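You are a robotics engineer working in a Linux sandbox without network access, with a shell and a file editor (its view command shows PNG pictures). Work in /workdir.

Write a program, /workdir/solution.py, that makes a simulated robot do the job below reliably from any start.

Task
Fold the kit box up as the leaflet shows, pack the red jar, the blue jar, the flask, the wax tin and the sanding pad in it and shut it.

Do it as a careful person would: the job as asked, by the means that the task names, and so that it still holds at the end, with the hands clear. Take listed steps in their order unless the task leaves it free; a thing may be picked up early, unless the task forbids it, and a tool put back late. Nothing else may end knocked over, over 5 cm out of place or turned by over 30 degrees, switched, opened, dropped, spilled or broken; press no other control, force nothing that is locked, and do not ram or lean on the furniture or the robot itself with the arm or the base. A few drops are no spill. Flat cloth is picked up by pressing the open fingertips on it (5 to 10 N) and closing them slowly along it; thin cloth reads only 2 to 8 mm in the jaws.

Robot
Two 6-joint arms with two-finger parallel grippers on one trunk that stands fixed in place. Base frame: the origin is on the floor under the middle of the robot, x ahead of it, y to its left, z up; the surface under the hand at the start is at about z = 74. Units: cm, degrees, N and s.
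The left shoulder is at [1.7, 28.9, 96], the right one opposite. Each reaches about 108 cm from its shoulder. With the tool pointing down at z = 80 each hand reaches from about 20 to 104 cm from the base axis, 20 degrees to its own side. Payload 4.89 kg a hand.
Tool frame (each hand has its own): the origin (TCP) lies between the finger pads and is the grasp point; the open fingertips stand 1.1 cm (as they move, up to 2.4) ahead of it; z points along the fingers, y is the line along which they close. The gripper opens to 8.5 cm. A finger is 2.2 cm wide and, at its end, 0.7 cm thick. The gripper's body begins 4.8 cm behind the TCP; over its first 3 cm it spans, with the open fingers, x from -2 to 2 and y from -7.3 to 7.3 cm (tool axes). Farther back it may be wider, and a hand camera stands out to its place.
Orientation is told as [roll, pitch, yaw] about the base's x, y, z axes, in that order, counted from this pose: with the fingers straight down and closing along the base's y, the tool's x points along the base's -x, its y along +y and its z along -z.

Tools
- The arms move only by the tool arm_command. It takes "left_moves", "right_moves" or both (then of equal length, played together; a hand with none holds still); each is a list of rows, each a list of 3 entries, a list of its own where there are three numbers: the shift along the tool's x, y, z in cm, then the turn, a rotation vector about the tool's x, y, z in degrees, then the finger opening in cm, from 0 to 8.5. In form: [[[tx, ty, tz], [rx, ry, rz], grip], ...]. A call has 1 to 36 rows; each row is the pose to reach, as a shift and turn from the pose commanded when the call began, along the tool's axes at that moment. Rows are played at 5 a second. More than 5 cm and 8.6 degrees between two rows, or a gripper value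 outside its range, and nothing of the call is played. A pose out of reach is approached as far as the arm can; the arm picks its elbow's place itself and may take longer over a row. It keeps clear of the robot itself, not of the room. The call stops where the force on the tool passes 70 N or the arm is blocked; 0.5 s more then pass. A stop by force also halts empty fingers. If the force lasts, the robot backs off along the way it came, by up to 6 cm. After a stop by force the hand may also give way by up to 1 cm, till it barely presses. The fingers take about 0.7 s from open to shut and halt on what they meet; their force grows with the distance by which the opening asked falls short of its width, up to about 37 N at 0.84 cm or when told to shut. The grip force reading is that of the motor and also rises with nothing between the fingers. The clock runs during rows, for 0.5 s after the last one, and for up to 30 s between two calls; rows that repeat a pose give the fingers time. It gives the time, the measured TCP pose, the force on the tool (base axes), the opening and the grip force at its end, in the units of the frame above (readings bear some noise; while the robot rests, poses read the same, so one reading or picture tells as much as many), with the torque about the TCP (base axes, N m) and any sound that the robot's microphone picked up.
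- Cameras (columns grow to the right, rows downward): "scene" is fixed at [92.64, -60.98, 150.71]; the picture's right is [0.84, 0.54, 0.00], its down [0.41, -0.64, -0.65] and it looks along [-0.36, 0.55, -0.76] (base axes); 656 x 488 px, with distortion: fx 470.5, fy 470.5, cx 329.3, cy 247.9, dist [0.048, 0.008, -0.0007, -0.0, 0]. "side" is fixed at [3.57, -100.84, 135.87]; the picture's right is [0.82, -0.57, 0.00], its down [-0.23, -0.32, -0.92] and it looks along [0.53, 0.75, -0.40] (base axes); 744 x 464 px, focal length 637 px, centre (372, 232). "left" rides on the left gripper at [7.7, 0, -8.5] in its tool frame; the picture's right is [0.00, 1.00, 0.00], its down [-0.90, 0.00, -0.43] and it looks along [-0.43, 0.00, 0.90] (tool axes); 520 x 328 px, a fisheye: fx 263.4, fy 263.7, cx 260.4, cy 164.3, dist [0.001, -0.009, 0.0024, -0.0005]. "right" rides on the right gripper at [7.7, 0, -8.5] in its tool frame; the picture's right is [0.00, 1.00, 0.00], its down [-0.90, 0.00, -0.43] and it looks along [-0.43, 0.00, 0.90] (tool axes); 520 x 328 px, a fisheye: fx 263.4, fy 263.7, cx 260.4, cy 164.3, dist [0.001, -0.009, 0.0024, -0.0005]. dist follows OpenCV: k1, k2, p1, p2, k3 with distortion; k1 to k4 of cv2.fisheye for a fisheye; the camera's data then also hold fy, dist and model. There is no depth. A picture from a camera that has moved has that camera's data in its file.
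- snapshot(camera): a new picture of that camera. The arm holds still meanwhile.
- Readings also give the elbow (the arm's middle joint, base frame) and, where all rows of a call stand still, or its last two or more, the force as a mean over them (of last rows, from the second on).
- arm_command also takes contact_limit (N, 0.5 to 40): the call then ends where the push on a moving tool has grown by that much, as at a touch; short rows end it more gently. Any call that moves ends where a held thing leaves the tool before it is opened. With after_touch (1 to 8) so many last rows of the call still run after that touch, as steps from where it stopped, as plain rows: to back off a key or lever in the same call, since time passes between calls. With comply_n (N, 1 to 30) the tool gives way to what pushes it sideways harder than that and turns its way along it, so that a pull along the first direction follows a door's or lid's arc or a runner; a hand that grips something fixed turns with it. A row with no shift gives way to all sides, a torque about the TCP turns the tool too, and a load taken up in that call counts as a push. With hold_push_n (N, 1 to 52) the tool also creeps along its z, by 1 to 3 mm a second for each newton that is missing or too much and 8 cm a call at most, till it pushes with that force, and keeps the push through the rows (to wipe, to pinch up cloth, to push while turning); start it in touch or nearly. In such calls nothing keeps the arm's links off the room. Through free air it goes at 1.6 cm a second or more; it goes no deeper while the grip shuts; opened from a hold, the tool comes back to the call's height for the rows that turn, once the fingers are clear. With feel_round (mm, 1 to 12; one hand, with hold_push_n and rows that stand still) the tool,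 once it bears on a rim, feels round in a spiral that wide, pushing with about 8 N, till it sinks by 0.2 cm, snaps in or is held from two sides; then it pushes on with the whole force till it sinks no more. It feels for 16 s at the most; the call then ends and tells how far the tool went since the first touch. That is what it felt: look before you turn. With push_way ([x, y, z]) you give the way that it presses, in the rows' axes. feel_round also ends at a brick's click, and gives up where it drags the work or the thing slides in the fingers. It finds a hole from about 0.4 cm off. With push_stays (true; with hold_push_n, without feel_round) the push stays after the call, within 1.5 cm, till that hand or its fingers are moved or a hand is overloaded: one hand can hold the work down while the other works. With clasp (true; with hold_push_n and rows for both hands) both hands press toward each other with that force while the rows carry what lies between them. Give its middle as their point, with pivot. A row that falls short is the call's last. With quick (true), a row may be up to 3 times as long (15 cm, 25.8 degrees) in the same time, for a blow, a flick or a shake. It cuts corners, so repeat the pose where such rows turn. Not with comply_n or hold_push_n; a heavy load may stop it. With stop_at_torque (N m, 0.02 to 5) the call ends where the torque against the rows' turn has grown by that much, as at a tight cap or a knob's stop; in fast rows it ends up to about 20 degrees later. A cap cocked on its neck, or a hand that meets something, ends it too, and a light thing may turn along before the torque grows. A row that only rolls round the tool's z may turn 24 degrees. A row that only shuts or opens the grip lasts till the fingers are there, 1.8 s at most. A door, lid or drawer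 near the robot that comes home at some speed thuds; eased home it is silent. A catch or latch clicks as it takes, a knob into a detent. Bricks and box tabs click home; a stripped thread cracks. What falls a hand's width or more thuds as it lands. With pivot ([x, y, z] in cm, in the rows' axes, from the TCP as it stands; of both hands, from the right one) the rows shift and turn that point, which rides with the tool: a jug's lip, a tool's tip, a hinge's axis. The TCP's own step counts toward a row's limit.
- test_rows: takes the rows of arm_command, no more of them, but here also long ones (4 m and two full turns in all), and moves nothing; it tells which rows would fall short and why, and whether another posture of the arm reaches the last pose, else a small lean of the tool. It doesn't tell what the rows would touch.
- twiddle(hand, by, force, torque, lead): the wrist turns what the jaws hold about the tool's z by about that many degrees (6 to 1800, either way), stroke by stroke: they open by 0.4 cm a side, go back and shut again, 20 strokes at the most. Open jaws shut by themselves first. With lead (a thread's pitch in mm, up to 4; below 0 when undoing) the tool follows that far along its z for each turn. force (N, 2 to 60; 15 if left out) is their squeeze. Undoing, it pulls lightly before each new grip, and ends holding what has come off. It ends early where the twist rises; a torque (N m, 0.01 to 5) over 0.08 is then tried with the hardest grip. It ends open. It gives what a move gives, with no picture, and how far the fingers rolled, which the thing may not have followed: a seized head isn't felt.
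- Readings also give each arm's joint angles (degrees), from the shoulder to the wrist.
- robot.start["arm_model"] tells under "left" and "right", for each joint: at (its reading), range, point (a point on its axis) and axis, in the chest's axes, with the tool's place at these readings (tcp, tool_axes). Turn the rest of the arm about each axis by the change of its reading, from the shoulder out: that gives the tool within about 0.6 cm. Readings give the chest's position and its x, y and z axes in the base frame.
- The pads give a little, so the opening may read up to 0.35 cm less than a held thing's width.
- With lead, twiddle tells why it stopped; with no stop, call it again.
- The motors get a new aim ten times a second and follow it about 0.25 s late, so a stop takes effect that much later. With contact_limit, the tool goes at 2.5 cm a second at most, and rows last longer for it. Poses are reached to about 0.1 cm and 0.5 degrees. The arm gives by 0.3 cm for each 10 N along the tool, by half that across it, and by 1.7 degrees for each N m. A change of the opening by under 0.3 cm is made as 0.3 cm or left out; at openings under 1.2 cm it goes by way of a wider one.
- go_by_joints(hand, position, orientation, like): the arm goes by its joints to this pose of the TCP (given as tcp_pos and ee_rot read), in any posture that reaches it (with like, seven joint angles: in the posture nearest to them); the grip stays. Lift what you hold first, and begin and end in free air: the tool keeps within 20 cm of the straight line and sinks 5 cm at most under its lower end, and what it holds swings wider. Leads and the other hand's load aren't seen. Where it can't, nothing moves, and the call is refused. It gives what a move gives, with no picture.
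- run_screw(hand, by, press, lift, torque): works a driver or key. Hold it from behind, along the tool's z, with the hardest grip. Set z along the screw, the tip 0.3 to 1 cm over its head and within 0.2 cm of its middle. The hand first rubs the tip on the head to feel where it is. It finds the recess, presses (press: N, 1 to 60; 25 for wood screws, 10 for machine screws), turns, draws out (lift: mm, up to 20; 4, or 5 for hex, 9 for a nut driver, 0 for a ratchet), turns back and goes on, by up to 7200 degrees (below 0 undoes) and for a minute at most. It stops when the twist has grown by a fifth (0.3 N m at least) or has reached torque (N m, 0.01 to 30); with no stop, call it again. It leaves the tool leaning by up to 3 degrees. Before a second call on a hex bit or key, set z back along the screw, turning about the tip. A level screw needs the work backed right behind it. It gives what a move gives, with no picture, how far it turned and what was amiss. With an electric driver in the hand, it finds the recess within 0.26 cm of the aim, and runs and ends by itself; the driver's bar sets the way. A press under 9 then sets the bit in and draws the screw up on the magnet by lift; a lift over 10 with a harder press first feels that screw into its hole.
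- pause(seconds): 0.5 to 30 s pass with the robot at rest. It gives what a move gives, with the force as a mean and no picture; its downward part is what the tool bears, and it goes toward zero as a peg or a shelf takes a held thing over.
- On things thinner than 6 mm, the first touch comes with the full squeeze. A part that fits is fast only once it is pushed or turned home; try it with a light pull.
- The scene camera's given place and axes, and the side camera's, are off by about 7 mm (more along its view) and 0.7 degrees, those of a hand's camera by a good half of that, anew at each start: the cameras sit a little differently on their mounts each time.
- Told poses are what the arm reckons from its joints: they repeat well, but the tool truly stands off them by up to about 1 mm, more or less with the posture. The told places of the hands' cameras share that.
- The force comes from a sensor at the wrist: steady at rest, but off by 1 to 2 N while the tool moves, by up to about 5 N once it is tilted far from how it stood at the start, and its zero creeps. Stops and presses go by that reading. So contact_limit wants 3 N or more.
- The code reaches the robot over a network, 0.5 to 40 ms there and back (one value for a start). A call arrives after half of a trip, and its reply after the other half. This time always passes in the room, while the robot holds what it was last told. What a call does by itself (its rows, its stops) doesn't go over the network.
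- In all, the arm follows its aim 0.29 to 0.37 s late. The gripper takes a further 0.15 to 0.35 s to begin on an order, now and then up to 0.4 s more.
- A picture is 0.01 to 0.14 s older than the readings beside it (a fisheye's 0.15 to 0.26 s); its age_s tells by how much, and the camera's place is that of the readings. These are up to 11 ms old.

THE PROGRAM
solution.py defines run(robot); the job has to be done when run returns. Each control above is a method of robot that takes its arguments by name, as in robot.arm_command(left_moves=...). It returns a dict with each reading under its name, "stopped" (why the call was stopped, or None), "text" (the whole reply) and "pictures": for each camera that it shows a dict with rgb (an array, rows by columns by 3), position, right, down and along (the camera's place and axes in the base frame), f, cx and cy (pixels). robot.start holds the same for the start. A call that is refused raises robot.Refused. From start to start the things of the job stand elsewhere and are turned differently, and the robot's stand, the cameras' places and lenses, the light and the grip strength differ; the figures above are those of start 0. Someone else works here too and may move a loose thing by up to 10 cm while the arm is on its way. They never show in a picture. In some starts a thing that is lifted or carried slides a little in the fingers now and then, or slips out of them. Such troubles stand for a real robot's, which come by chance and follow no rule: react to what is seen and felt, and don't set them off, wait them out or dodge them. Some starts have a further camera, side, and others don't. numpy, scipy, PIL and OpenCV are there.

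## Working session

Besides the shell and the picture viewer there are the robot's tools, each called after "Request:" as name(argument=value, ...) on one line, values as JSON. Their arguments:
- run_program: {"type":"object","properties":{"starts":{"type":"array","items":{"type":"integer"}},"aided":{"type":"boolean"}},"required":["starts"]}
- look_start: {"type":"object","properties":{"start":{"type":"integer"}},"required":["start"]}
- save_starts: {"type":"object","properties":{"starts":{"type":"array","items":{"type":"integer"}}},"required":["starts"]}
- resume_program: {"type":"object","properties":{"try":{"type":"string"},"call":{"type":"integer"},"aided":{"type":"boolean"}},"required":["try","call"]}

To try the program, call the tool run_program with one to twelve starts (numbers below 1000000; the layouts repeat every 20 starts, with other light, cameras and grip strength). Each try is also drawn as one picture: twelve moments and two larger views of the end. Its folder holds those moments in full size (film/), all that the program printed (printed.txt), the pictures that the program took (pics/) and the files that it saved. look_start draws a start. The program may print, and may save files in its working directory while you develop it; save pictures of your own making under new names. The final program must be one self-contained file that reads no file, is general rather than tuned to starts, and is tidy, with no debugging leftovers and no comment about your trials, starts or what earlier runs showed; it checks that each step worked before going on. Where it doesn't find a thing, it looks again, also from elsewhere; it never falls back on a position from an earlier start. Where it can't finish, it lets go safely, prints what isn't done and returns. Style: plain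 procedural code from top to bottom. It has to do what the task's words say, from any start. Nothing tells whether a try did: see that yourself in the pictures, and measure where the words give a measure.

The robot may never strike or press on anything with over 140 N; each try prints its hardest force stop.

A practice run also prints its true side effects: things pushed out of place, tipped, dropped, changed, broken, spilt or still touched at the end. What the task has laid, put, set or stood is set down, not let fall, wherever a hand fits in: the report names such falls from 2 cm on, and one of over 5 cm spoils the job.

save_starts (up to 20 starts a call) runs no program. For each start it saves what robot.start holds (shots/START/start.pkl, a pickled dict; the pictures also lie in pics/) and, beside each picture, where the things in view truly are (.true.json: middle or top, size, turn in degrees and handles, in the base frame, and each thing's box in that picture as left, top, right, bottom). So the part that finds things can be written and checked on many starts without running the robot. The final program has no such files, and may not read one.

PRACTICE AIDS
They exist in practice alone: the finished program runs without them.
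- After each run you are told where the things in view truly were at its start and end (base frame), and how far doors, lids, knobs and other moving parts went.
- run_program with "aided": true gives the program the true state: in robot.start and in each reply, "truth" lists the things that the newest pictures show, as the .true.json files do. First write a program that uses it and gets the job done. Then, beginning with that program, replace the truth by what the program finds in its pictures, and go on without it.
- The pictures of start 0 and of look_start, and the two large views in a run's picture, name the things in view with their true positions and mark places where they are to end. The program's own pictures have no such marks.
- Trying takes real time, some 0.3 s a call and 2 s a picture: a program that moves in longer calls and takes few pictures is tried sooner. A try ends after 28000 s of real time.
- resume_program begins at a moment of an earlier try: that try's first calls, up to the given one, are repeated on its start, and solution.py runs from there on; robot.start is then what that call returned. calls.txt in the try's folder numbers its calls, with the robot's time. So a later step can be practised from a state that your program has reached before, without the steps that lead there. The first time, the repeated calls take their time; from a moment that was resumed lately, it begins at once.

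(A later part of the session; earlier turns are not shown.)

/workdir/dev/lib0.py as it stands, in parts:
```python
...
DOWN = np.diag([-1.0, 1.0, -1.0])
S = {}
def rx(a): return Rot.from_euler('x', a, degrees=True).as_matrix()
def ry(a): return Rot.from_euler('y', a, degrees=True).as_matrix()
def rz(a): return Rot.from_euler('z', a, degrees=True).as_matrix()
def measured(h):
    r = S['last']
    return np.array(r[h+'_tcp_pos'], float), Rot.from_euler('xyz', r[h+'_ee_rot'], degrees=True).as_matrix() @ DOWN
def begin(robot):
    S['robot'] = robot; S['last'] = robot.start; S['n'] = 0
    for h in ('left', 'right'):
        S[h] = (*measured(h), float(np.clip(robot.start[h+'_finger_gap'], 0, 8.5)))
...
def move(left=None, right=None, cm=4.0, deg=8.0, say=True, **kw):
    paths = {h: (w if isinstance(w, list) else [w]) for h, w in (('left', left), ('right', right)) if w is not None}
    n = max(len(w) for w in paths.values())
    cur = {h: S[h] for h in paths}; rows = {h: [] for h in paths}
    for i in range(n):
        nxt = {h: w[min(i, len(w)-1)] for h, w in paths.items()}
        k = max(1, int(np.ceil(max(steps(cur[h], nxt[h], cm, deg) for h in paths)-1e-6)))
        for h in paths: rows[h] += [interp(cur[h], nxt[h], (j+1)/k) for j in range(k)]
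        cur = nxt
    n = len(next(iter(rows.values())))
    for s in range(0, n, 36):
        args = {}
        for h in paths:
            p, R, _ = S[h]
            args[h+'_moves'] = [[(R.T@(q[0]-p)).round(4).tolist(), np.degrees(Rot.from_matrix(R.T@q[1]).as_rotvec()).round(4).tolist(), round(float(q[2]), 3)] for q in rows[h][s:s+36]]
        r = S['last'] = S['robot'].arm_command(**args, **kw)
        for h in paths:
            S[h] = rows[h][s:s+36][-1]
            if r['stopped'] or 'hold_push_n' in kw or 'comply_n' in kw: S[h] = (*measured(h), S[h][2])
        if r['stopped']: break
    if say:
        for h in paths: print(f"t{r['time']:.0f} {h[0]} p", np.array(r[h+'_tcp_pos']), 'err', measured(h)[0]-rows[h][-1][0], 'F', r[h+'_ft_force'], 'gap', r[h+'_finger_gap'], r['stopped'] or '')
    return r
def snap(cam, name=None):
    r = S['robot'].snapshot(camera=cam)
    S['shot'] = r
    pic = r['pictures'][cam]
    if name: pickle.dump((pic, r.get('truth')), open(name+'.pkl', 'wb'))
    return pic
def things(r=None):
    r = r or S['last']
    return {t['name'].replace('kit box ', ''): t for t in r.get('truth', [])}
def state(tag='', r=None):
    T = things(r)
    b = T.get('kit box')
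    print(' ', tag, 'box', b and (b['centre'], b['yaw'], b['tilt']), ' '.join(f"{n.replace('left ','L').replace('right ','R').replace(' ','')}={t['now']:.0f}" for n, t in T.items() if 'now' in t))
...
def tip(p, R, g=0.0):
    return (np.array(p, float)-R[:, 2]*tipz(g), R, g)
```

View /workdir/runs/003_start0/film.png

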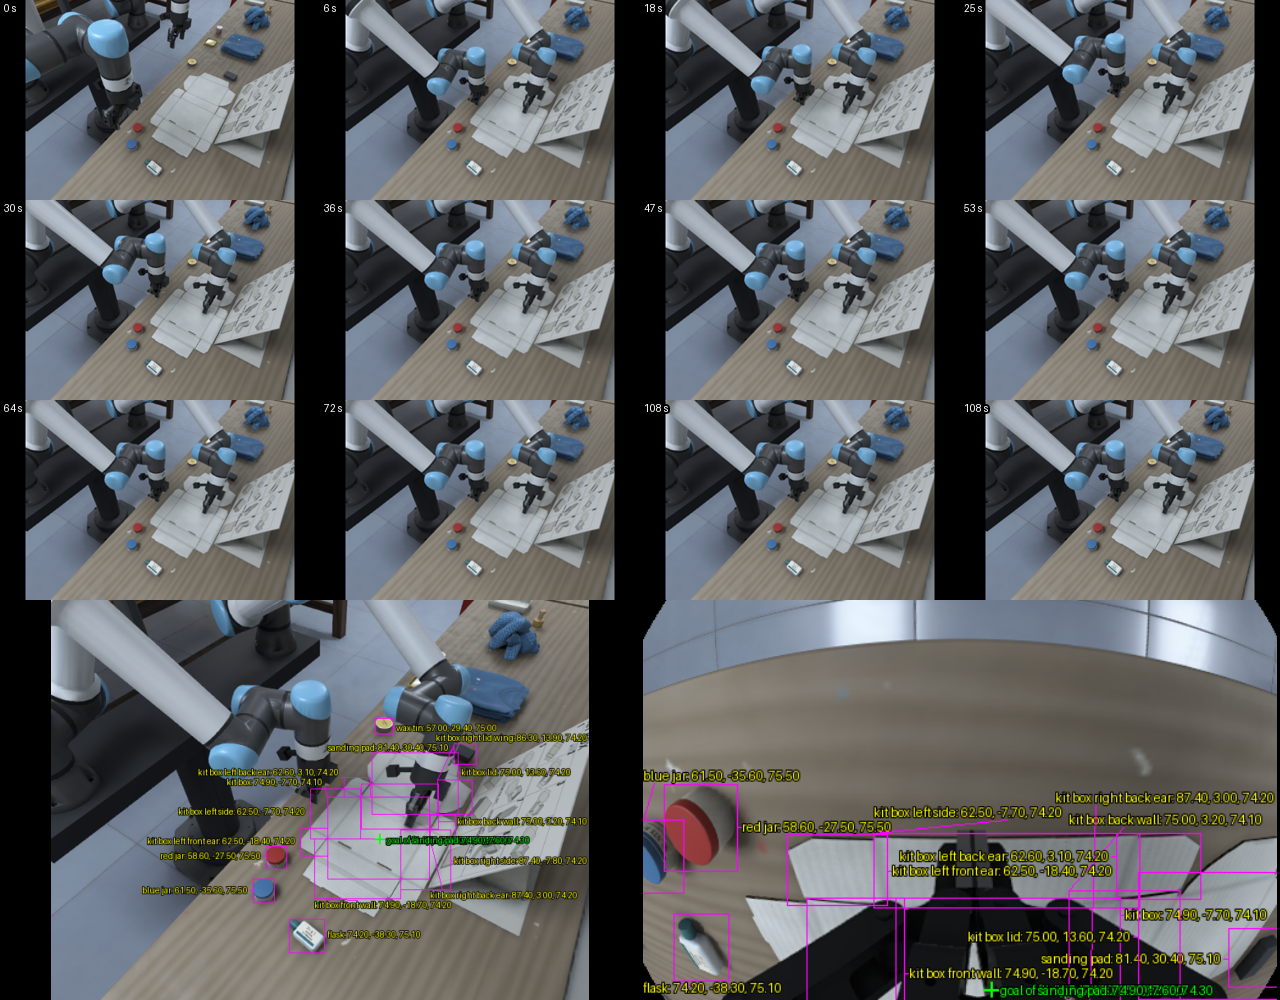

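```bash
cd /workdir; sed -i "s/r\['stopped'\] or '')/(r['stopped'] or '')[:60])/" dev/lib0.py; cat > dev/e2.py <<'EOF'
def way(h,v): return (S[h][1].T@np.array(v,float)).round(4).tolist()
def run(robot):
    begin(robot)
    c=np.array([74.8,-7.3,74.0])
    B=lambda x,y,z: c+np.array([x,y,z])
    move(left=tip(B(5,10,10),rx(-20)@DOWN), right=tip(B(-17,-3,10),DOWN))
    move(left=tip(B(5,6,0.7),rx(-20)@DOWN), right=tip(B(-17,-3,1),DOWN))
    r=move(left=[S['left']]*5,hold_push_n=25,push_stays=True,push_way=way('left',[0,0,-1])); state()
    move(right=tip(B(-16.6,-3,0.08),DOWN),cm=1)
    move(right=[S['right']]*5,hold_push_n=6,push_way=way('right',[1,0,0])); state()
    for k in range(5):
        p,R,g=S['right']
        move(right=(p+[0,0,0.3],R,g),cm=0.1,hold_push_n=5,push_way=way('right',[1,0,0])); state()
        if things().get('left side',{'now':0})['now']>20: break
    snap('side');
    for xx in (-11,-9.5,-8.5,-7.5,-6.5):
        move(right=[tip(B(-13,-3,2.5),DOWN),tip(B(xx-1.25,-3,4),DOWN)],cm=1); state(xx)
        move(right=tip(B(-16,-3,3),DOWN),cm=1); state('back')
        S['last']=robot.pause(seconds=5); state('5s')
    snap('side')
    S['last']=robot.pause(seconds=30); state('30s')
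    snap('side'); state('after',S['shot'])
EOF
cat dev/lib0.py dev/e2.py > solution.py
```

```text
(no output)
```

Request:
run_program(starts=[0], aided=true)

```text
start 0: the program ran to its end; ended at 94 s after 29 calls; force stops 0; side effects: kitbox is still touched; picture: runs/004_start0/film.png
truly, at the start (base frame, cm): kit box middle [74.8, -7.3, 74.1], turned 0.0 degrees; red jar middle [58.6, -27.5, 75.5], turned 41.0 degrees; kit box inside top [74.8, -7.2, 74.3], turned 0.0 degrees; blue jar middle [61.5, -35.6, 75.5], turned -115.0 degrees; flask middle [74.2, -38.3, 75.1], turned 174.0 degrees; wax tin middle [57.0, 29.4, 75.0], turned -39.0 degrees; sanding pad middle [81.4, 30.4, 75.1], turned 173.0 degrees; kit box left lid wing middle [63.5, 14.4, 74.1], turned to 0.0 degrees (shut 90.0, open 0.0); kit box left back ear middle [62.4, 3.4, 74.1], turned to 0.0 degrees (shut 90.0, open 0.0); kit box lid middle [74.8, 14.0, 74.1], turned to 0.0 degrees (shut 90.0, open 0.0); kit box left side middle [62.3, -7.3, 74.1], turned to 0.0 degrees (shut 90.0, open 0.0); kit box inner wall middle [74.7, -24.4, 74.1], turned to -0.0 degrees (shut 90.0, open 0.0); kit box back wall middle [74.8, 3.6, 74.1], turned to -0.0 degrees (shut 90.0, open 0.0); kit box wall top middle [74.7, -21.4, 74.1], turned to -0.0 degrees (shut 90.0, open 0.0); kit box lid flap middle [74.9, 23.9, 74.1], turned to 0.0 degrees (shut 90.0, open 0.0); kit box left front ear middle [62.3, -18.1, 74.1], turned to -0.0 degrees (shut 90.0, open 0.0)
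truly, at the end (base frame, cm): kit box middle [75.0, -7.4, 74.1], turned 0.0 degrees; red jar middle [58.6, -27.5, 75.5], turned 41.0 degrees; kit box inside top [75.0, -7.2, 74.3], turned 0.0 degrees; blue jar middle [61.5, -35.6, 75.5], turned -115.0 degrees; flask middle [74.2, -38.3, 75.1], turned 174.0 degrees; wax tin middle [57.0, 29.4, 75.0], turned -39.0 degrees; sanding pad middle [81.4, 30.4, 75.1], turned 173.0 degrees; kit box back wall middle [75.0, 3.5, 74.1], turned to 0.0 degrees (shut 90.0, open 0.0); kit box left side middle [62.6, -7.4, 74.2], turned to 1.2 degrees (shut 90.0, open 0.0); kit box right back ear middle [87.4, 3.3, 74.2], turned to 0.0 degrees (shut 90.0, open 0.0); kit box left front ear middle [62.5, -18.1, 74.2], turned to 0.0 degrees (shut 90.0, open 0.0); kit box right side middle [87.4, -7.5, 74.1], turned to 0.0 degrees (shut 90.0, open 0.0); kit box left back ear middle [62.6, 3.4, 74.2], turned to 0.0 degrees (shut 90.0, open 0.0); kit box lid middle [75.1, 13.9, 74.2], turned to -0.0 degrees (shut 90.0, open 0.0); kit box right lid wing middle [86.4, 14.2, 74.1], turned to 0.0 degrees (shut 90.0, open 0.0); kit box front wall middle [74.9, -18.3, 74.2], turned to -0.0 degrees (shut 90.0, open 0.0)
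truly, parts that move: kit box left lid wing turns from 90 (shut) to 0 (open) degrees: 0 at the start, 0 to 0 on the way, 0 at the end; kit box left back ear turns from 90 (shut) to 0 (open) degrees: 0 at the start, 0 to 0 on the way, 0 at the end; kit box lid turns from 90 (shut) to 0 (open) degrees: 0 at the start, 0 to 0 on the way, -0 at the end; kit box left side turns from 90 (shut) to 0 (open) degrees: 0 at the start, 0 to 1.9 on the way, 1.2 at the end; kit box inner wall turns from 90 (shut) to 0 (open) degrees: -0 at the start, -0 to -0 on the way, -0 at the end; kit box back wall turns from 90 (shut) to 0 (open) degrees: -0 at the start, -0 to -0 on the way, 0 at the end; kit box wall top turns from 90 (shut) to 0 (open) degrees: -0 at the start, -0 to -0 on the way, -0 at the end; kit box lid flap turns from 90 (shut) to 0 (open) degrees: 0 at the start, 0 to 0 on the way, 0 at the end
.16 -10.32  80.43] err [ 0.11 -0.02  0.03] F [-1.3, -0.2, 0.5] gap 0.0 
  -9.5 box ([74.9, -7.4, 74.1], 0.0, 0) backwall=0 Lside=1 Rbackear=0 Lfrontear=0 Rside=0 frontwall=-0 Lbackear=0 lid=-0 Rlidwing=0
t27 r p [ 58.88 -10.3   79.39] err [ 0.08  0.   -0.01] F [-0.2, -0.7, -0.6] gap 0.0 
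  back box ([74.9, -7.4, 74.1], 0.0, 0) backwall=0 Lside=1 Rbackear=0 Lfrontear=0 Rside=0 Lbackear=0 lid=-0 Rlidwing=0 frontwall=-0
  5s box ([74.9, -7.4, 74.1], 0.0, 0) backwall=0 Lside=1 Rbackear=0 Lfrontear=0 Rside=0 Lbackear=0 lid=-0 Rlidwing=0 frontwall=-0
t35 r p [ 65.1  -10.26  80.36] err [ 0.05  0.04 -0.04] F [-0.6, -0.9, 0.8] gap 0.0 
  -8.5 box ([75.0, -7.4, 74.1], 0.0, 0) backwall=0 Lside=1 Rbackear=0 Lfrontear=0 Rside=0 frontwall=-0 Lbackear=0 lid=-0 walltop=-0
t37 r p [ 58.83 -10.32  79.41] err [ 0.03 -0.02  0.01] F [0.2, -0.4, -0.1] gap 0.0 
  back box ([75.0, -7.4, 74.1], 0.0, 0) backwall=0 Lside=1 Rbackear=0 Lfrontear=0 Rside=0 Lbackear=0 lid=-0 Rlidwing=0 frontwall=-0
  5s box ([75.0, -7.4, 74.1], 0.0, 0) backwall=0 Lside=1 Rbackear=0 Lfrontear=0 Rside=0 Lbackear=0 lid=-0 Rlidwing=0 frontwall=-0
t45 r p [ 66.09 -10.26  80.37] err [ 0.04  0.04 -0.03] F [-0.7, 0.1, 0.3] gap 0.0 
  -7.5 box ([75.0, -7.4, 74.1], 0.0, 0) backwall=0 Lside=1 Rbackear=0 Rside=0 Lfrontear=0 frontwall=-0 Lbackear=0 lid=-0 walltop=-0
t48 r p [ 58.82 -10.31  79.4 ] err [ 0.02 -0.01  0.  ] F [0.2, -0.4, 0.7] gap 0.0 
  back box ([75.0, -7.4, 74.1], 0.0, 0) backwall=0 Lside=1 Rbackear=0 Lfrontear=0 Rside=0 Lbackear=0 lid=-0 Rlidwing=0 frontwall=-0
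  5s box ([75.0, -7.4, 74.1], 0.0, 0) backwall=0 Lside=1 Rbackear=0 Lfrontear=0 Rside=0 Lbackear=0 lid=-0 Rlidwing=0 frontwall=-0
t56 r p [ 67.11 -10.29  80.37] err [ 0.06  0.01 -0.03] F [-0.4, -1.5, -0.3] gap 0.0 
  -6.5 box ([75.0, -7.4, 74.1], 0.0, 0) backwall=0 Lside=1 Rbackear=0 Rside=0 Lfrontear=0 frontwall=-0 walltop=-0 lid=-0 Lbackear=0
t58 r p [ 58.89 -10.27  79.35] err [ 0.09  0.03 -0.05] F [0.1, -0.8, -0.2] gap 0.0 
  back box ([75.0, -7.4, 74.1], 0.0, 0) backwall=0 Lside=1 Rbackear=0 Lfrontear=0 Rside=0 Lbackear=0 lid=-0 Rlidwing=0 frontwall=-0
  5s box ([75.0, -7.4, 74.1], 0.0, 0) backwall=0 Lside=1 Rbackear=0 Lfrontear=0 Rside=0 Lbackear=0 lid=-0 Rlidwing=0 frontwall=-0
  30s box ([75.0, -7.4, 74.1], 0.0, 0) backwall=0 Lside=1 Rbackear=0 Lfrontear=0 Rside=0 Lbackear=0 lid=-0 Rlidwing=0 frontwall=-0
  after box ([75.0, -7.4, 74.1], 0.0, 0) backwall=0 Lside=1 Rbackear=0 Lfrontear=0 Rside=0 Lbackear=0 lid=-0 Rlidwing=0 frontwall=-0
```

```bash
cd /workdir; d=$(ls -d runs/* | tail -1); cat $d/printed.txt | cut -c1-150 | head -24
```

```text
t3 l p [79.78  3.55 86.13] err [-0.02  0.03 -0.13] F [-0.2, -0.4, -0.2] gap 0.0 
t3 r p [ 57.77 -10.26  86.35] err [-0.03  0.04 -0.05] F [-0.1, -1.0, -0.3] gap 0.0 
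t4 l p [79.76 -0.51 76.96] err [-0.04 -0.03  0.  ] F [0.0, -0.4, -0.1] gap 0.0 
t4 r p [ 57.68 -10.28  77.36] err [-0.12  0.02 -0.04] F [0.2, -0.5, 1.2] gap 0.0 
t5 l p [79.8  -0.48 76.56] err [ 0.  -0.  -0.4] F [-7.6, 2.4, 23.7] gap 0.0 
   box ([74.8, -7.4, 74.1], 0.0, 0) Lside=0 backwall=0 Rbackear=0 Lfrontear=-0 Rside=0 Lbackear=0 lid=-0 Rlidwing=0 frontwall=-0
t6 r p [ 58.14 -10.33  76.52] err [-0.06 -0.03  0.04] F [-0.5, -0.5, 0.3] gap 0.0 
t8 r p [ 58.65 -10.32  76.5 ] err [ 0.45 -0.02  0.02] F [-5.5, -1.2, 1.3] gap 0.0 
   box ([74.9, -7.4, 74.1], 0.0, 0) Lside=-0 backwall=0 Rbackear=0 Lfrontear=0 Rside=0 Lbackear=0 lid=-0 Rlidwing=0 frontwall=0
t9 r p [ 58.67 -10.31  76.68] err [ 0.02  0.01 -0.12] F [-4.0, -1.0, -0.7] gap 0.0 
   box ([74.9, -7.4, 74.1], 0.0, 0) Lside=2 backwall=0 Rbackear=0 Lfrontear=0 Rside=0 Lbackear=0 lid=-0 Rlidwing=0 frontwall=0
t10 r p [ 58.84 -10.29  77.06] err [0.17 0.02 0.08] F [0.1, -0.3, -0.4] gap 0.0 
   box ([74.9, -7.4, 74.1], 0.0, 0) Lside=1 backwall=0 Rbackear=0 Lfrontear=0 Rside=0 Lbackear=0 lid=-0 Rlidwing=0 frontwall=0
t12 r p [ 59.33 -10.25  77.44] err [0.49 0.04 0.08] F [0.0, -1.0, -0.6] gap 0.0 
   box ([74.9, -7.4, 74.1], 0.0, 0) Lside=1 backwall=0 Rbackear=0 Lfrontear=0 Rside=0 Lbackear=0 lid=-0 Rlidwing=0 frontwall=0
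t13 r p [ 59.71 -10.29  77.69] err [ 0.38 -0.04 -0.05] F [-1.0, -0.5, -0.8] gap 0.0 
   box ([74.9, -7.4, 74.1], 0.0, 0) Lside=1 backwall=0 Rbackear=0 Lfrontear=0 Rside=0 Lbackear=0 lid=-0 Rlidwing=0 frontwall=0
t14 r p [ 59.97 -10.28  77.97] err [ 0.26  0.01 -0.02] F [-0.4, -0.3, -0.3] gap 0.0 
   box ([74.9, -7.4, 74.1], 0.0, 0) Lside=1 backwall=0 Rbackear=0 Lfrontear=0 Rside=0 Lbackear=0 lid=-0 Rlidwing=0 frontwall=0
t17 r p [ 62.61 -10.31  80.4 ] err [ 0.06 -0.01  0.  ] F [-0.7, -0.8, -0.4] gap 0.0 
  -11 box ([74.9, -7.4, 74.1], 0.0, 0) backwall=0 Lside=1 Rbackear=0 Lfrontear=0 Rside=0 Lbackear=0 lid=-0 frontwall=0 Rlidwing=0
t18 r p [ 58.84 -10.3   79.35] err [ 0.04  0.   -0.05] F [0.1, -0.1, 0.3] gap 0.0 
  back box ([74.9, -7.4, 74.1], 0.0, 0) backwall=0 Lside=1 Rbackear=0 Lfrontear=0 Rside=0 Lbackear=0 lid=-0 Rlidwing=0 frontwall=0
  5s box ([74.9, -7.4, 74.1], 0.0, 0) backwall=0 Lside=1 Rbackear=0 Lfrontear=0 Rside=0 Lbackear=0 lid=-0 Rlidwing=0 frontwall=-0
```

```bash
cd /workdir; cat >> dev/lib0.py <<'EOF'
def way(h,v): return (S[h][1].T@np.array(v,float)).round(4).tolist()
def wait(s): S['last']=S['robot'].pause(seconds=s); return S['last']
def ang(n): return things().get(n,{'now':np.nan})['now']
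EOF
cat > dev/e2.py <<'EOF'
def run(robot):
    begin(robot)
    c=np.array([74.8,-7.3,74.0])
    B=lambda x,y,z: c+np.array([x,y,z])
    move(left=tip(B(5,10,10),rx(-20)@DOWN), right=tip(B(-17,-3,10),DOWN),say=False)
    move(left=tip(B(5,6,0.7),rx(-20)@DOWN), right=tip(B(-17,-3,1),DOWN),say=False)
    r=move(left=[S['left']]*5,hold_push_n=35,push_stays=True,push_way=way('left',[0,0,-1])); state()
    for F in (10,16,24):
        move(right=[tip(B(-17,-3,1),DOWN),tip(B(-16.6,-3,0.0),DOWN)],cm=1,say=False)
        move(right=[S['right']]*5,hold_push_n=F,push_way=way('right',[1,0,0])); state()
        p,R,g=S['right']
        move(right=(p+[0,0,1.2],R,g),cm=0.1,hold_push_n=F,push_way=way('right',[1,0,0])); state()
        if ang('left side')>8: break
    snap('side');
    move(right=tip(B(-17.5,-3,1),DOWN),cm=1); state('back')
    if ang('left side')<5: return
    move(right=tip(B(-17.5,-3,0.2),DOWN),cm=1,say=False)
    move(right=tip(B(-14.5,-3,0.2),DOWN),cm=0.5); state()
    for xx in (-11,-9.5,-8.5,-7.5,-6.5):
        move(right=[tip(B(-13,-3,2.),DOWN),tip(B(xx-1.25,-3,4),DOWN)],cm=1); print(wait(.5)['right_mean force'],end=''); print(xx,ang('left side'))
        move(right=tip(B(-16,-3,1),DOWN),cm=1,say=False); print('back',ang('left side'),end='')
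        wait(5); print(' 5s',ang('left side'))
    snap('side')
    wait(30); state('30s')
EOF
cat dev/lib0.py dev/e2.py > solution.py
```

```text
(no output)
```

Request:
run_program(starts=[0], aided=true)

```text
start 0: the program ran to its end; ended at 19 s after 11 calls; force stops 0; side effects: kitbox is still touched; picture: runs/005_start0/film.png
truly, at the start (base frame, cm): kit box middle [74.8, -7.3, 74.1], turned 0.0 degrees; red jar middle [58.6, -27.5, 75.5], turned 41.0 degrees; kit box inside top [74.8, -7.2, 74.3], turned 0.0 degrees; blue jar middle [61.5, -35.6, 75.5], turned -115.0 degrees; flask middle [74.2, -38.3, 75.1], turned 174.0 degrees; wax tin middle [57.0, 29.4, 75.0], turned -39.0 degrees; sanding pad middle [81.4, 30.4, 75.1], turned 173.0 degrees; kit box left lid wing middle [63.5, 14.4, 74.1], turned to 0.0 degrees (shut 90.0, open 0.0); kit box left back ear middle [62.4, 3.4, 74.1], turned to 0.0 degrees (shut 90.0, open 0.0); kit box lid middle [74.8, 14.0, 74.1], turned to 0.0 degrees (shut 90.0, open 0.0); kit box left side middle [62.3, -7.3, 74.1], turned to 0.0 degrees (shut 90.0, open 0.0); kit box inner wall middle [74.7, -24.4, 74.1], turned to -0.0 degrees (shut 90.0, open 0.0); kit box back wall middle [74.8, 3.6, 74.1], turned to -0.0 degrees (shut 90.0, open 0.0); kit box wall top middle [74.7, -21.4, 74.1], turned to -0.0 degrees (shut 90.0, open 0.0); kit box lid flap middle [74.9, 23.9, 74.1], turned to 0.0 degrees (shut 90.0, open 0.0); kit box left front ear middle [62.3, -18.1, 74.1], turned to -0.0 degrees (shut 90.0, open 0.0)
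truly, at the end (base frame, cm): kit box middle [75.3, -7.4, 74.1], turned 1.0 degrees; red jar middle [58.6, -27.5, 75.5], turned 41.0 degrees; kit box inside top [75.3, -7.2, 74.3], turned 1.0 degrees; blue jar middle [61.5, -35.6, 75.5], turned -115.0 degrees; flask middle [74.2, -38.3, 75.1], turned 174.0 degrees; wax tin middle [57.0, 29.4, 75.0], turned -39.0 degrees; sanding pad middle [81.4, 30.4, 75.1], turned 173.0 degrees; kit box left side middle [62.9, -7.5, 74.2], turned to 0.0 degrees (shut 90.0, open 0.0); kit box back wall middle [75.2, 3.5, 74.2], turned to 0.0 degrees (shut 90.0, open 0.0); kit box right back ear middle [87.6, 3.5, 74.2], turned to 0.0 degrees (shut 90.0, open 0.0); kit box left front ear middle [63.0, -18.3, 74.2], turned to 0.0 degrees (shut 90.0, open 0.0); kit box right side middle [87.7, -7.3, 74.2], turned to 0.0 degrees (shut 90.0, open 0.0); kit box left back ear middle [62.8, 3.2, 74.2], turned to 0.0 degrees (shut 90.0, open 0.0); kit box lid middle [75.1, 13.9, 74.2], turned to -0.0 degrees (shut 90.0, open 0.0); kit box right lid wing middle [86.4, 14.4, 74.2], turned to 0.0 degrees (shut 90.0, open 0.0); kit box front wall middle [75.4, -18.3, 74.2], turned to -0.0 degrees (shut 90.0, open 0.0)
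truly, parts that move: kit box left lid wing turns from 90 (shut) to 0 (open) degrees: 0 at the start, 0 to 0 on the way, 0 at the end; kit box left back ear turns from 90 (shut) to 0 (open) degrees: 0 at the start, 0 to 0 on the way, 0 at the end; kit box lid turns from 90 (shut) to 0 (open) degrees: 0 at the start, 0 to 0 on the way, -0 at the end; kit box left side turns from 90 (shut) to 0 (open) degrees: 0 at the start, 0 to 9.9 on the way, 0 at the end; kit box inner wall turns from 90 (shut) to 0 (open) degrees: -0 at the start, -0 to -0 on the way, -0 at the end; kit box back wall turns from 90 (shut) to 0 (open) degrees: -0 at the start, -0 to -0 on the way, 0 at the end; kit box wall top turns from 90 (shut) to 0 (open) degrees: -0 at the start, -0 to -0 on the way, -0 at the end; kit box lid flap turns from 90 (shut) to 0 (open) degrees: 0 at the start, 0 to 0 on the way, 0 at the end
t5 l p [79.83 -0.51 76.54] err [ 0.03 -0.03 -0.42] F [-10.6, 3.3, 33.0] gap 0.0 
   box ([74.8, -7.4, 74.1], 0.0, 0) Lside=0 backwall=0 Rbackear=0 Lfrontear=-0 Rside=0 Lbackear=0 lid=-0 Rlidwing=0 frontwall=-0
t9 r p [ 58.62 -10.28  76.4 ] err [0.42 0.02 0.  ] F [-8.7, -0.3, 3.5] gap 0.0 
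   box ([74.8, -7.4, 74.1], 0.0, 0) Lside=0 backwall=0 Rbackear=0 Lfrontear=0 Rside=0 Lbackear=0 lid=-0 Rlidwing=0 frontwall=-0
t12 r p [ 59.18 -10.32  77.63] err [ 0.56 -0.04  0.03] F [-0.2, -0.5, -0.3] gap 0.0 
   box ([75.0, -7.4, 74.1], 0.0, 0) Lside=-0 backwall=0 Rbackear=0 Lfrontear=0 Rside=0 Lbackear=0 lid=-0 Rlidwing=0 frontwall=-0
t15 r p [ 58.86 -10.29  76.42] err [0.66 0.01 0.02] F [-14.1, -2.2, 5.2] gap 0.0 
   box ([75.1, -7.4, 74.1], 0.0, 0) Lside=-0 backwall=0 Rbackear=0 Lfrontear=0 Rside=0 Lbackear=0 lid=-0 Rlidwing=0 frontwall=-0
t18 r p [ 59.22 -10.4   77.35] err [ 0.36 -0.11 -0.27] F [-13.4, -3.7, -1.3] gap 0.0 
   box ([75.3, -7.4, 74.1], 1.0, 0) Lside=10 backwall=0 Rbackear=0 Lfrontear=0 Rside=0 Lbackear=0 lid=-0 Rlidwing=0 frontwall=-0
t19 r p [ 57.76 -10.14  77.57] err [0.46 0.16 0.17] F [-0.2, -0.4, -0.3] gap 0.0 
  back box ([75.3, -7.4, 74.1], 1.0, 0) Lside=0 backwall=0 Rbackear=0 Lfrontear=0 Rside=0 Lbackear=0 lid=-0 Rlidwing=0 frontwall=-0
```

```bash
cd /workdir; cat > dev/e2.py <<'EOF'
def run(robot):
    begin(robot)
    c=np.array([74.8,-7.3,74.0])
    B=lambda x,y,z: c+np.array([x,y,z])
    move(left=tip(B(5,10,10),rx(-20)@DOWN), right=tip(B(-17,-3,10),DOWN),say=False)
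    move(left=tip(B(5,2,0.7),rx(-20)@DOWN), right=tip(B(-17,-3,1),DOWN),say=False)
    r=move(left=[S['left']]*5,hold_push_n=40,push_stays=True,push_way=way('left',[0,0,-1])); state()
    for F in (16,24):
        move(right=[tip(B(-17,-3,1),DOWN),tip(B(-16.6,-3,0.0),DOWN)],cm=1,say=False)
        print(wait(.5)['right_mean force'])
        move(right=[S['right']]*5,hold_push_n=F,push_way=way('right',[1,0,0])); state()
        p,R,g=S['right']
        move(right=(p+[0,0,2.2],R,g),cm=0.25,hold_push_n=F,push_way=way('right',[1,0,0])); state()
        if ang('left side')>8: break
    if ang('left side')<5: return
    for xx in (-13,-12,-11,-10,-9.,-8,-7,-6,-5):
        if xx-1.25<S['right'][0][0]-c[0] and xx<-9: continue
        move(right=tip(B(xx-1.25,-3,min(3,2+(xx+13)*0.5)),DOWN),cm=0.5,say=False); print(wait(.5)['right_mean force'],end=''); print(xx,ang('left side'),end=' ')
        wait(2); print(S['last']['right_mean force'],ang('left side'),end=' ')
        if xx>=-10:
            move(right=tip(B(-16,-3,2),DOWN),cm=1,say=False); print('back',ang('left side'),end='')
            wait(5); print(' 5s',ang('left side'),S['last']['right_mean force'],end='')
        print()
    snap('side')
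    wait(30); state('30s')
EOF
cat dev/lib0.py dev/e2.py > solution.py
```

```text
(no output)
```

Request:
run_program(starts=[0], aided=true)

```text
start 0: the program ran to its end; ended at 151 s after 52 calls; force stops 0; side effects: kitbox is still touched; picture: runs/006_start0/film.png
truly, at the start (base frame, cm): kit box middle [74.8, -7.3, 74.1], turned 0.0 degrees; red jar middle [58.6, -27.5, 75.5], turned 41.0 degrees; kit box inside top [74.8, -7.2, 74.3], turned 0.0 degrees; blue jar middle [61.5, -35.6, 75.5], turned -115.0 degrees; flask middle [74.2, -38.3, 75.1], turned 174.0 degrees; wax tin middle [57.0, 29.4, 75.0], turned -39.0 degrees; sanding pad middle [81.4, 30.4, 75.1], turned 173.0 degrees; kit box left lid wing middle [63.5, 14.4, 74.1], turned to 0.0 degrees (shut 90.0, open 0.0); kit box left back ear middle [62.4, 3.4, 74.1], turned to 0.0 degrees (shut 90.0, open 0.0); kit box lid middle [74.8, 14.0, 74.1], turned to 0.0 degrees (shut 90.0, open 0.0); kit box left side middle [62.3, -7.3, 74.1], turned to 0.0 degrees (shut 90.0, open 0.0); kit box inner wall middle [74.7, -24.4, 74.1], turned to -0.0 degrees (shut 90.0, open 0.0); kit box back wall middle [74.8, 3.6, 74.1], turned to -0.0 degrees (shut 90.0, open 0.0); kit box wall top middle [74.7, -21.4, 74.1], turned to -0.0 degrees (shut 90.0, open 0.0); kit box lid flap middle [74.9, 23.9, 74.1], turned to 0.0 degrees (shut 90.0, open 0.0); kit box left front ear middle [62.3, -18.1, 74.1], turned to -0.0 degrees (shut 90.0, open 0.0)
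truly, at the end (base frame, cm): kit box middle [75.5, -7.5, 74.1], turned 1.0 degrees; red jar middle [58.6, -27.5, 75.5], turned 41.0 degrees; kit box inside top [75.5, -7.3, 74.3], turned 1.0 degrees; blue jar middle [61.5, -35.6, 75.5], turned -115.0 degrees; flask middle [74.2, -38.3, 75.1], turned 174.0 degrees; wax tin middle [57.0, 29.4, 75.0], turned -39.0 degrees; sanding pad middle [81.4, 30.4, 75.1], turned 173.0 degrees; kit box left side middle [63.1, -7.7, 74.4], turned to 5.3 degrees (shut 90.0, open 0.0); kit box right side middle [87.9, -7.3, 74.2], turned to 0.0 degrees (shut 90.0, open 0.0); kit box back wall middle [75.3, 3.5, 74.1], turned to 0.0 degrees (shut 90.0, open 0.0); kit box left front ear middle [63.3, -18.4, 74.4], turned to 0.0 degrees (shut 90.0, open 0.0); kit box right back ear middle [87.7, 3.5, 74.2], turned to 0.1 degrees (shut 90.0, open 0.0); kit box left back ear middle [62.9, 3.1, 74.4], turned to 0.0 degrees (shut 90.0, open 0.0); kit box front wall middle [75.7, -18.4, 74.2], turned to 0.1 degrees (shut 90.0, open 0.0); kit box right front ear middle [88.1, -18.0, 74.2], turned to 0.0 degrees (shut 90.0, open 0.0); kit box wall top middle [75.7, -21.5, 74.2], turned to -0.0 degrees (shut 90.0, open 0.0)
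truly, parts that move: kit box left lid wing turns from 90 (shut) to 0 (open) degrees: 0 at the start, 0 to 0 on the way, 0 at the end; kit box left back ear turns from 90 (shut) to 0 (open) degrees: 0 at the start, 0 to 0 on the way, 0 at the end; kit box lid turns from 90 (shut) to 0 (open) degrees: 0 at the start, 0 to 0 on the way, 0 at the end; kit box left side turns from 90 (shut) to 0 (open) degrees: 0 at the start, 0 to 22.7 on the way, 5.3 at the end; kit box inner wall turns from 90 (shut) to 0 (open) degrees: -0 at the start, -0 to -0 on the way, -0 at the end; kit box back wall turns from 90 (shut) to 0 (open) degrees: -0 at the start, -0 to -0 on the way, 0 at the end; kit box wall top turns from 90 (shut) to 0 (open) degrees: -0 at the start, -0 to -0 on the way, -0 at the end; kit box lid flap turns from 90 (shut) to 0 (open) degrees: 0 at the start, 0 to 0 on the way, 0 at the end
t6 l p [79.84 -4.5  76.54] err [ 0.04 -0.02 -0.42] F [-12.4, 4.1, 37.5] gap 0.0 
   box ([74.8, -7.4, 74.1], 0.0, 0) Lside=0 Rside=0 Lfrontear=-0 backwall=0 Rbackear=0 frontwall=-0 Lbackear=0 Rfrontear=-0 walltop=-0
[-0.83, -0.08, 1.38]
t10 r p [ 58.79 -10.29  76.41] err [0.59 0.01 0.01] F [-13.6, -2.4, 4.8] gap 0.0 
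   box ([75.0, -7.4, 74.1], 0.0, 0) Lside=-0 Rside=0 Lfrontear=0 backwall=0 Rbackear=0 Lbackear=0 frontwall=0 Rfrontear=0 walltop=-0
t13 r p [ 59.61 -10.36  78.55] err [ 0.82 -0.07 -0.06] F [-0.2, -0.1, -0.9] gap 0.0 
   box ([75.1, -7.4, 74.1], 0.0, 0) Lside=0 Rside=0 Lfrontear=0 backwall=0 Rbackear=0 Lbackear=0 frontwall=0 Rfrontear=0 walltop=-0
[-0.42, -0.4, 0.53]
t17 r p [ 59.17 -10.3   76.41] err [0.97 0.   0.01] F [-19.7, -4.5, 4.1] gap 0.0 
   box ([75.3, -7.3, 74.1], 0.0, 0) Lside=-0 Rside=0 Lfrontear=0 backwall=0 Rbackear=0 Lbackear=0 frontwall=0 Rfrontear=0 walltop=0
t19 r p [ 59.78 -10.31  78.52] err [ 0.61 -0.01 -0.09] F [-19.8, -5.3, 2.4] gap 0.0 
   box ([75.5, -7.3, 74.1], 0.0, 0) Lside=23 Rside=0 Lfrontear=0 backwall=0 Rbackear=0 Lbackear=0 frontwall=0 Rfrontear=0 walltop=0
[-1.05, -0.24, 0.67]-13 5.3 [-1.03, -0.24, 0.66] 5.3 
[-0.07, -0.59, 0.1]-12 5.3 [-0.01, -0.66, 0.12] 5.3 
[-0.49, -0.18, -0.39]-11 5.3 [-0.51, -0.15, -0.4] 5.3 
[-0.18, -0.27, 0.51]-10 5.3 [-0.14, -0.56, 1.01] 5.3 back 5.3 5s 5.3 [-0.09, -0.59, -0.12]
[-0.47, -0.55, 0.28]-9.0 5.3 [-0.49, -0.55, 0.27] 5.3 back 5.3 5s 5.3 [-0.16, -0.39, -0.29]
[-0.49, -0.53, 0.49]-8 5.3 [-0.48, -0.53, 0.52] 5.3 back 5.3 5s 5.3 [-0.33, -0.21, -0.15]
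[-0.69, 0.09, 0.57]-7 5.3 [-0.72, 0.08, 0.6] 5.3 back 5.3 5s 5.3 [-0.58, 0.35, -0.36]
[-0.34, -0.23, 0.05]-6 5.3 [-0.34, -0.24, 0.1] 5.3 back 5.3 5s 5.3 [-0.17, -0.05, -0.13]
[-0.82, -0.29, -0.38]-5 5.3 [-0.81, -0.31, -0.4] 5.3 back 5.3 5s 5.3 [-0.18, -0.05, -0.03]
  30s box ([75.5, -7.5, 74.1], 1.0, 0) Lside=5 Rside=0 backwall=0 Lfrontear=0 Rbackear=0 Lbackear=0 frontwall=0 Rfrontear=0 walltop=-0
```

```bash
cd /workdir; cat > dev/e2.py <<'EOF'
def run(robot):
    begin(robot)
    c=np.array([74.8,-7.3,74.0])
    B=lambda x,y,z: c+np.array([x,y,z])
    V=rz(90)@DOWN
    move(left=tip(B(5,10,10),rx(-25)@DOWN), right=tip(B(-17,-2,10),V),say=False)
    move(left=tip(B(5,0,0.7),rx(-25)@DOWN), right=tip(B(-17,-2,1),V),say=False)
    r=move(left=[S['left']]*5,hold_push_n=40,push_stays=True,push_way=way('left',[0,0,-1])); state()
    for F in (12,18):
        move(right=[tip(B(-17,-2,1),V),tip(B(-16.2,-2,0.02),V)],cm=1,say=False)
        p,R,g=S['right']
        move(right=[S['right']]*8+[(p+[0,0,3.0],R,g)],cm=0.2,hold_push_n=F,push_way=way('right',[1,0,0])); state()
        a=ang('left side')
        move(right=tip(B(-18,-2,3),V),cm=1,say=False); print('set',ang('left side'))
        if a>20: break
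    if ang('left side')<8: return
    c[:2]=things()['kit box']['centre'][:2]
    T=ry(-30)@V
    move(right=tip(B(-17,-2,0.6),T),say=True)
    def at(a,r=4.3):
        t=np.radians(a)
        return tip(B(-9.65-r*np.cos(t)-0.75,-2,max(0.6,r*np.sin(t))),T)
    move(right=at(5),cm=0.5); state()
    last=5
    for a in (30,45,60,75,90,105,120,135):
        move(right=[at(b) for b in np.arange(last,a+1,5)],cm=1,say=False); print(a,wait(.5)['right_mean force'],ang('left side'),end=' ')
        if a in (90,120): wait(5); print(S['last']['right_mean force'],ang('left side'),end=' ')
        last=max(5,a-55)
        move(right=[at(b) for b in np.arange(a,last-1,-5)],cm=1,say=False); print('back',ang('left side'),end='')
        wait(3); print(' 3s',ang('left side'),S['last']['right_mean force'])
    snap('side')
    wait(30); state('30s')
EOF
cat dev/lib0.py dev/e2.py > solution.py
```

```text
(no output)
```

Request:
run_program(starts=[0], aided=true)

```text
start 0: the program ran to its end; ended at 152 s after 47 calls; force stops 0; side effects: kitbox is still touched; kitbox left side is still touched; picture: runs/007_start0/film.png
truly, at the start (base frame, cm): kit box middle [74.8, -7.3, 74.1], turned 0.0 degrees; red jar middle [58.6, -27.5, 75.5], turned 41.0 degrees; kit box inside top [74.8, -7.2, 74.3], turned 0.0 degrees; blue jar middle [61.5, -35.6, 75.5], turned -115.0 degrees; flask middle [74.2, -38.3, 75.1], turned 174.0 degrees; wax tin middle [57.0, 29.4, 75.0], turned -39.0 degrees; sanding pad middle [81.4, 30.4, 75.1], turned 173.0 degrees; kit box left lid wing middle [63.5, 14.4, 74.1], turned to 0.0 degrees (shut 90.0, open 0.0); kit box left back ear middle [62.4, 3.4, 74.1], turned to 0.0 degrees (shut 90.0, open 0.0); kit box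 lid middle [74.8, 14.0, 74.1], turned to 0.0 degrees (shut 90.0, open 0.0); kit box left side middle [62.3, -7.3, 74.1], turned to 0.0 degrees (shut 90.0, open 0.0); kit box inner wall middle [74.7, -24.4, 74.1], turned to -0.0 degrees (shut 90.0, open 0.0); kit box back wall middle [74.8, 3.6, 74.1], turned to -0.0 degrees (shut 90.0, open 0.0); kit box wall top middle [74.7, -21.4, 74.1], turned to -0.0 degrees (shut 90.0, open 0.0); kit box lid flap middle [74.9, 23.9, 74.1], turned to 0.0 degrees (shut 90.0, open 0.0); kit box left front ear middle [62.3, -18.1, 74.1], turned to -0.0 degrees (shut 90.0, open 0.0)
truly, at the end (base frame, cm): kit box middle [75.5, -7.4, 74.1], turned 0.0 degrees; red jar middle [58.6, -27.5, 75.5], turned 41.0 degrees; kit box inside top [75.5, -7.2, 74.3], turned 0.0 degrees; blue jar middle [61.5, -35.6, 75.5], turned -115.0 degrees; flask middle [74.2, -38.3, 75.1], turned 174.0 degrees; wax tin middle [57.0, 29.4, 75.0], turned -39.0 degrees; sanding pad middle [81.4, 30.4, 75.1], turned 173.0 degrees; kit box left side middle [65.5, -7.4, 76.9], turned to 82.5 degrees (shut 90.0, open 0.0); kit box right side middle [87.9, -7.3, 74.2], turned to 0.0 degrees (shut 90.0, open 0.0); kit box left front ear middle [65.5, -18.1, 76.9], turned to 0.0 degrees (shut 90.0, open 0.0); kit box back wall middle [75.4, 3.6, 74.1], turned to 0.0 degrees (shut 90.0, open 0.0); kit box right back ear middle [87.8, 3.4, 74.2], turned to 0.1 degrees (shut 90.0, open 0.0); kit box front wall middle [75.5, -18.3, 74.2], turned to 0.0 degrees (shut 90.0, open 0.0); kit box left back ear middle [65.4, 3.4, 76.9], turned to 0.0 degrees (shut 90.0, open 0.0); kit box right front ear middle [87.9, -18.1, 74.2], turned to 0.0 degrees (shut 90.0, open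 0.0); kit box wall top middle [75.5, -21.4, 74.2], turned to -0.0 degrees (shut 90.0, open 0.0)
truly, parts that move: kit box left lid wing turns from 90 (shut) to 0 (open) degrees: 0 at the start, 0 to 0 on the way, 0 at the end; kit box left back ear turns from 90 (shut) to 0 (open) degrees: 0 at the start, 0 to 0 on the way, 0 at the end; kit box lid turns from 90 (shut) to 0 (open) degrees: 0 at the start, 0 to 0 on the way, 0 at the end; kit box left side turns from 90 (shut) to 0 (open) degrees: 0 at the start, 0 to 130 on the way, 82.5 at the end; kit box inner wall turns from 90 (shut) to 0 (open) degrees: -0 at the start, -0 to -0 on the way, -0 at the end; kit box back wall turns from 90 (shut) to 0 (open) degrees: -0 at the start, -0 to -0 on the way, 0 at the end; kit box wall top turns from 90 (shut) to 0 (open) degrees: -0 at the start, -0 to -0 on the way, -0 at the end; kit box lid flap turns from 90 (shut) to 0 (open) degrees: 0 at the start, 0 to 0 on the way, 0 at the end
t6 l p [79.84 -6.29 76.47] err [ 0.04 -0.   -0.41] F [-14.1, 3.6, 39.4] gap 0.0 
   box ([74.8, -7.4, 74.1], 0.0, 0) Lside=0 Rside=0 Lfrontear=0 backwall=0 Rbackear=0 frontwall=0 Lbackear=0 Rfrontear=0 walltop=-0
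t14 r p [60.67 -9.24 79.43] err [2.07 0.06 0.01] F [-0.6, 0.0, -0.6] gap 0.0 
   box ([75.0, -7.4, 74.1], 0.0, 0) Lside=3 Rside=0 Lfrontear=0 backwall=0 Rbackear=0 frontwall=0 Lbackear=0 Rfrontear=0 walltop=-0
set 3.0
t22 r p [60.6  -9.36 79.34] err [ 2.   -0.06 -0.08] F [-8.5, -3.2, 1.0] gap 0.0 
   box ([75.2, -7.4, 74.1], 0.0, 0) Lside=36 Rside=0 Lfrontear=0 backwall=0 Rbackear=0 frontwall=0 Lbackear=0 Rfrontear=0 walltop=-0
set 12.9
t25 r p [57.37 -9.4  76.7 ] err [0.37 0.   0.02] F [-0.9, -1.8, 0.9] gap 0.0 
t26 r p [58.95 -9.37 76.86] err [-0.37  0.03  0.18] F [-22.5, -3.9, 5.7] gap 0.0 
   box ([75.4, -7.3, 74.1], 0.0, 0) Lside=14 Rside=0 Lfrontear=0 backwall=0 Rbackear=0 frontwall=0 Lbackear=0 Rfrontear=0 walltop=-0
30 [-15.96, -1.98, 5.41] 32.9 back 14.6 3s 14.3 [-20.97, -1.61, 6.55]
45 [-12.51, -0.45, 6.8] 45.7 back 15.0 3s 14.8 [-20.47, -2.41, 7.31]
60 [-9.79, -0.71, 7.22] 59.8 back 15.2 3s 15.1 [-20.91, -2.3, 7.67]
75 [-8.29, -1.7, 7.76] 71.3 back 27.4 3s 27.0 [-16.53, -3.17, 10.58]
90 [-4.32, -3.1, 7.7] 86.9 [-4.03, -3.0, 7.68] 87.1 back 43.1 3s 43.0 [-10.25, -2.32, 9.71]
105 [-2.78, -0.57, 7.45] 101.2 back 57.6 3s 57.6 [-5.72, -1.48, 8.5]
120 [-3.7, -1.43, 3.34] 114.6 [-3.55, -1.52, 3.17] 114.8 back 70.3 3s 70.4 [-1.31, -2.93, 0.51]
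135 [-2.58, -0.86, 3.58] 130.0 back 82.0 3s 82.2 [-1.55, -2.38, 0.61]
  30s box ([75.5, -7.4, 74.1], 0.0, 0) Lside=82 Rside=0 Lfrontear=0 backwall=0 Rbackear=0 frontwall=0 Lbackear=0 Rfrontear=0 walltop=-0
```

```bash
cd /workdir
cat > dev/cam.py <<'EOF'
import numpy as np, cv2
def project(pic, P):
    d = np.asarray(P, float)-pic['position']
    x, y, z = d@pic['right'], d@pic['down'], d@pic['along']
    k = pic.get('dist', np.zeros(5))
    if pic.get('model') == 'fisheye':
        r = np.maximum(np.hypot(x, y), 1e-9); t = np.arctan2(r, z); t2 = t*t
        s = t*(1+t2*(k[0]+t2*(k[1]+t2*(k[2]+t2*k[3]))))/r
        u, v = x*s, y*s
    else:
        z = np.maximum(z, 1e-3); a, b = x/z, y/z; r2 = a*a+b*b
        s = 1+r2*(k[0]+r2*(k[1]+r2*k[4]))
        u = a*s+2*k[2]*a*b+k[3]*(r2+2*a*a); v = b*s+k[2]*(r2+2*b*b)+2*k[3]*a*b
    return np.stack([pic['cx']+pic['f']*u, pic['cy']+pic.get('fy', pic['f'])*v], -1)
def plane(pic, o, ex, ey, ur, vr, res):
    u, v = np.meshgrid(np.arange(*ur, res), np.arange(*vr, res))
    P = np.array(o, float)+u[..., None]*np.array(ex, float)+v[..., None]*np.array(ey, float)
    m = project(pic, P).astype(np.float32)
    return cv2.remap(np.ascontiguousarray(pic['rgb'][..., ::-1]), m[..., 0], m[..., 1], cv2.INTER_CUBIC)
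def grid(im, ur, vr, res, step=2):
    im = im.copy(); ov = im.copy()
    for a in range(int(np.ceil(ur[0]/step))*step, int(ur[1])+1, step):
        x = int(round((a-ur[0])/res)); cv2.line(ov, (x, 0), (x, im.shape[0]), (0, 200, 255), 1); cv2.putText(im, str(a), (x+2, 12), 0, 0.45, (0, 255, 255), 1); cv2.putText(ov, str(a), (x+2, 12), 0, 0.45, (0, 255, 255), 1)
    for a in range(int(np.ceil(vr[0]/step))*step, int(vr[1])+1, step):
        y = int(round((a-vr[0])/res)); cv2.line(ov, (0, y), (im.shape[1], y), (0, 200, 255), 1); cv2.putText(im, str(a), (2, y-2), 0, 0.45, (0, 255, 255), 1); cv2.putText(ov, str(a), (2, y-2), 0, 0.45, (0, 255, 255), 1)
    return cv2.addWeighted(im, 0.6, ov, 0.4, 0)
EOF
python3 -c "
import sys; sys.path.insert(0,'dev')
from cam import *; import pickle
L=lambda n:pickle.load(open(f'runs/002_start0/{n}.pkl','rb'))[0]
res=1/32
a=grid(plane(L('a'),[74.8,-7.3,74.3],[0,1,0],[1,0,0],(-22,10),(-17,17),res),(-22,10),(-17,17),res)
b=grid(plane(L('d'),[74.8,-7.3,74.3],[0,1,0],[1,0,0],(6,35),(-17,17),res),(6,35),(-17,17),res)
cv2.imwrite('/tmp/a.png',np.hstack([a,b]))
"
cat > dev/e3.py <<'EOF'
def run(robot):
    begin(robot)
    C=rx(-90)@rz(0)@DOWN
    for nm,R,g in (('y0',rz(90)@DOWN,0),('y3',rz(90)@DOWN,3),('y6',rz(90)@DOWN,6),('y8',rz(90)@DOWN,8.5),('x0',DOWN,0)):
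        move(right=(np.array([62,-14,100.]),R,g),left=(np.array([62,6,104.]),rx(-65)@rz(-90)@DOWN,8.5)); wait(1)
        p=snap('left'); pickle.dump((p,measured('right')),open(nm+'.pkl','wb'))
EOF
cat dev/lib0.py dev/e3.py > solution.py
```

```text
(no output)
```

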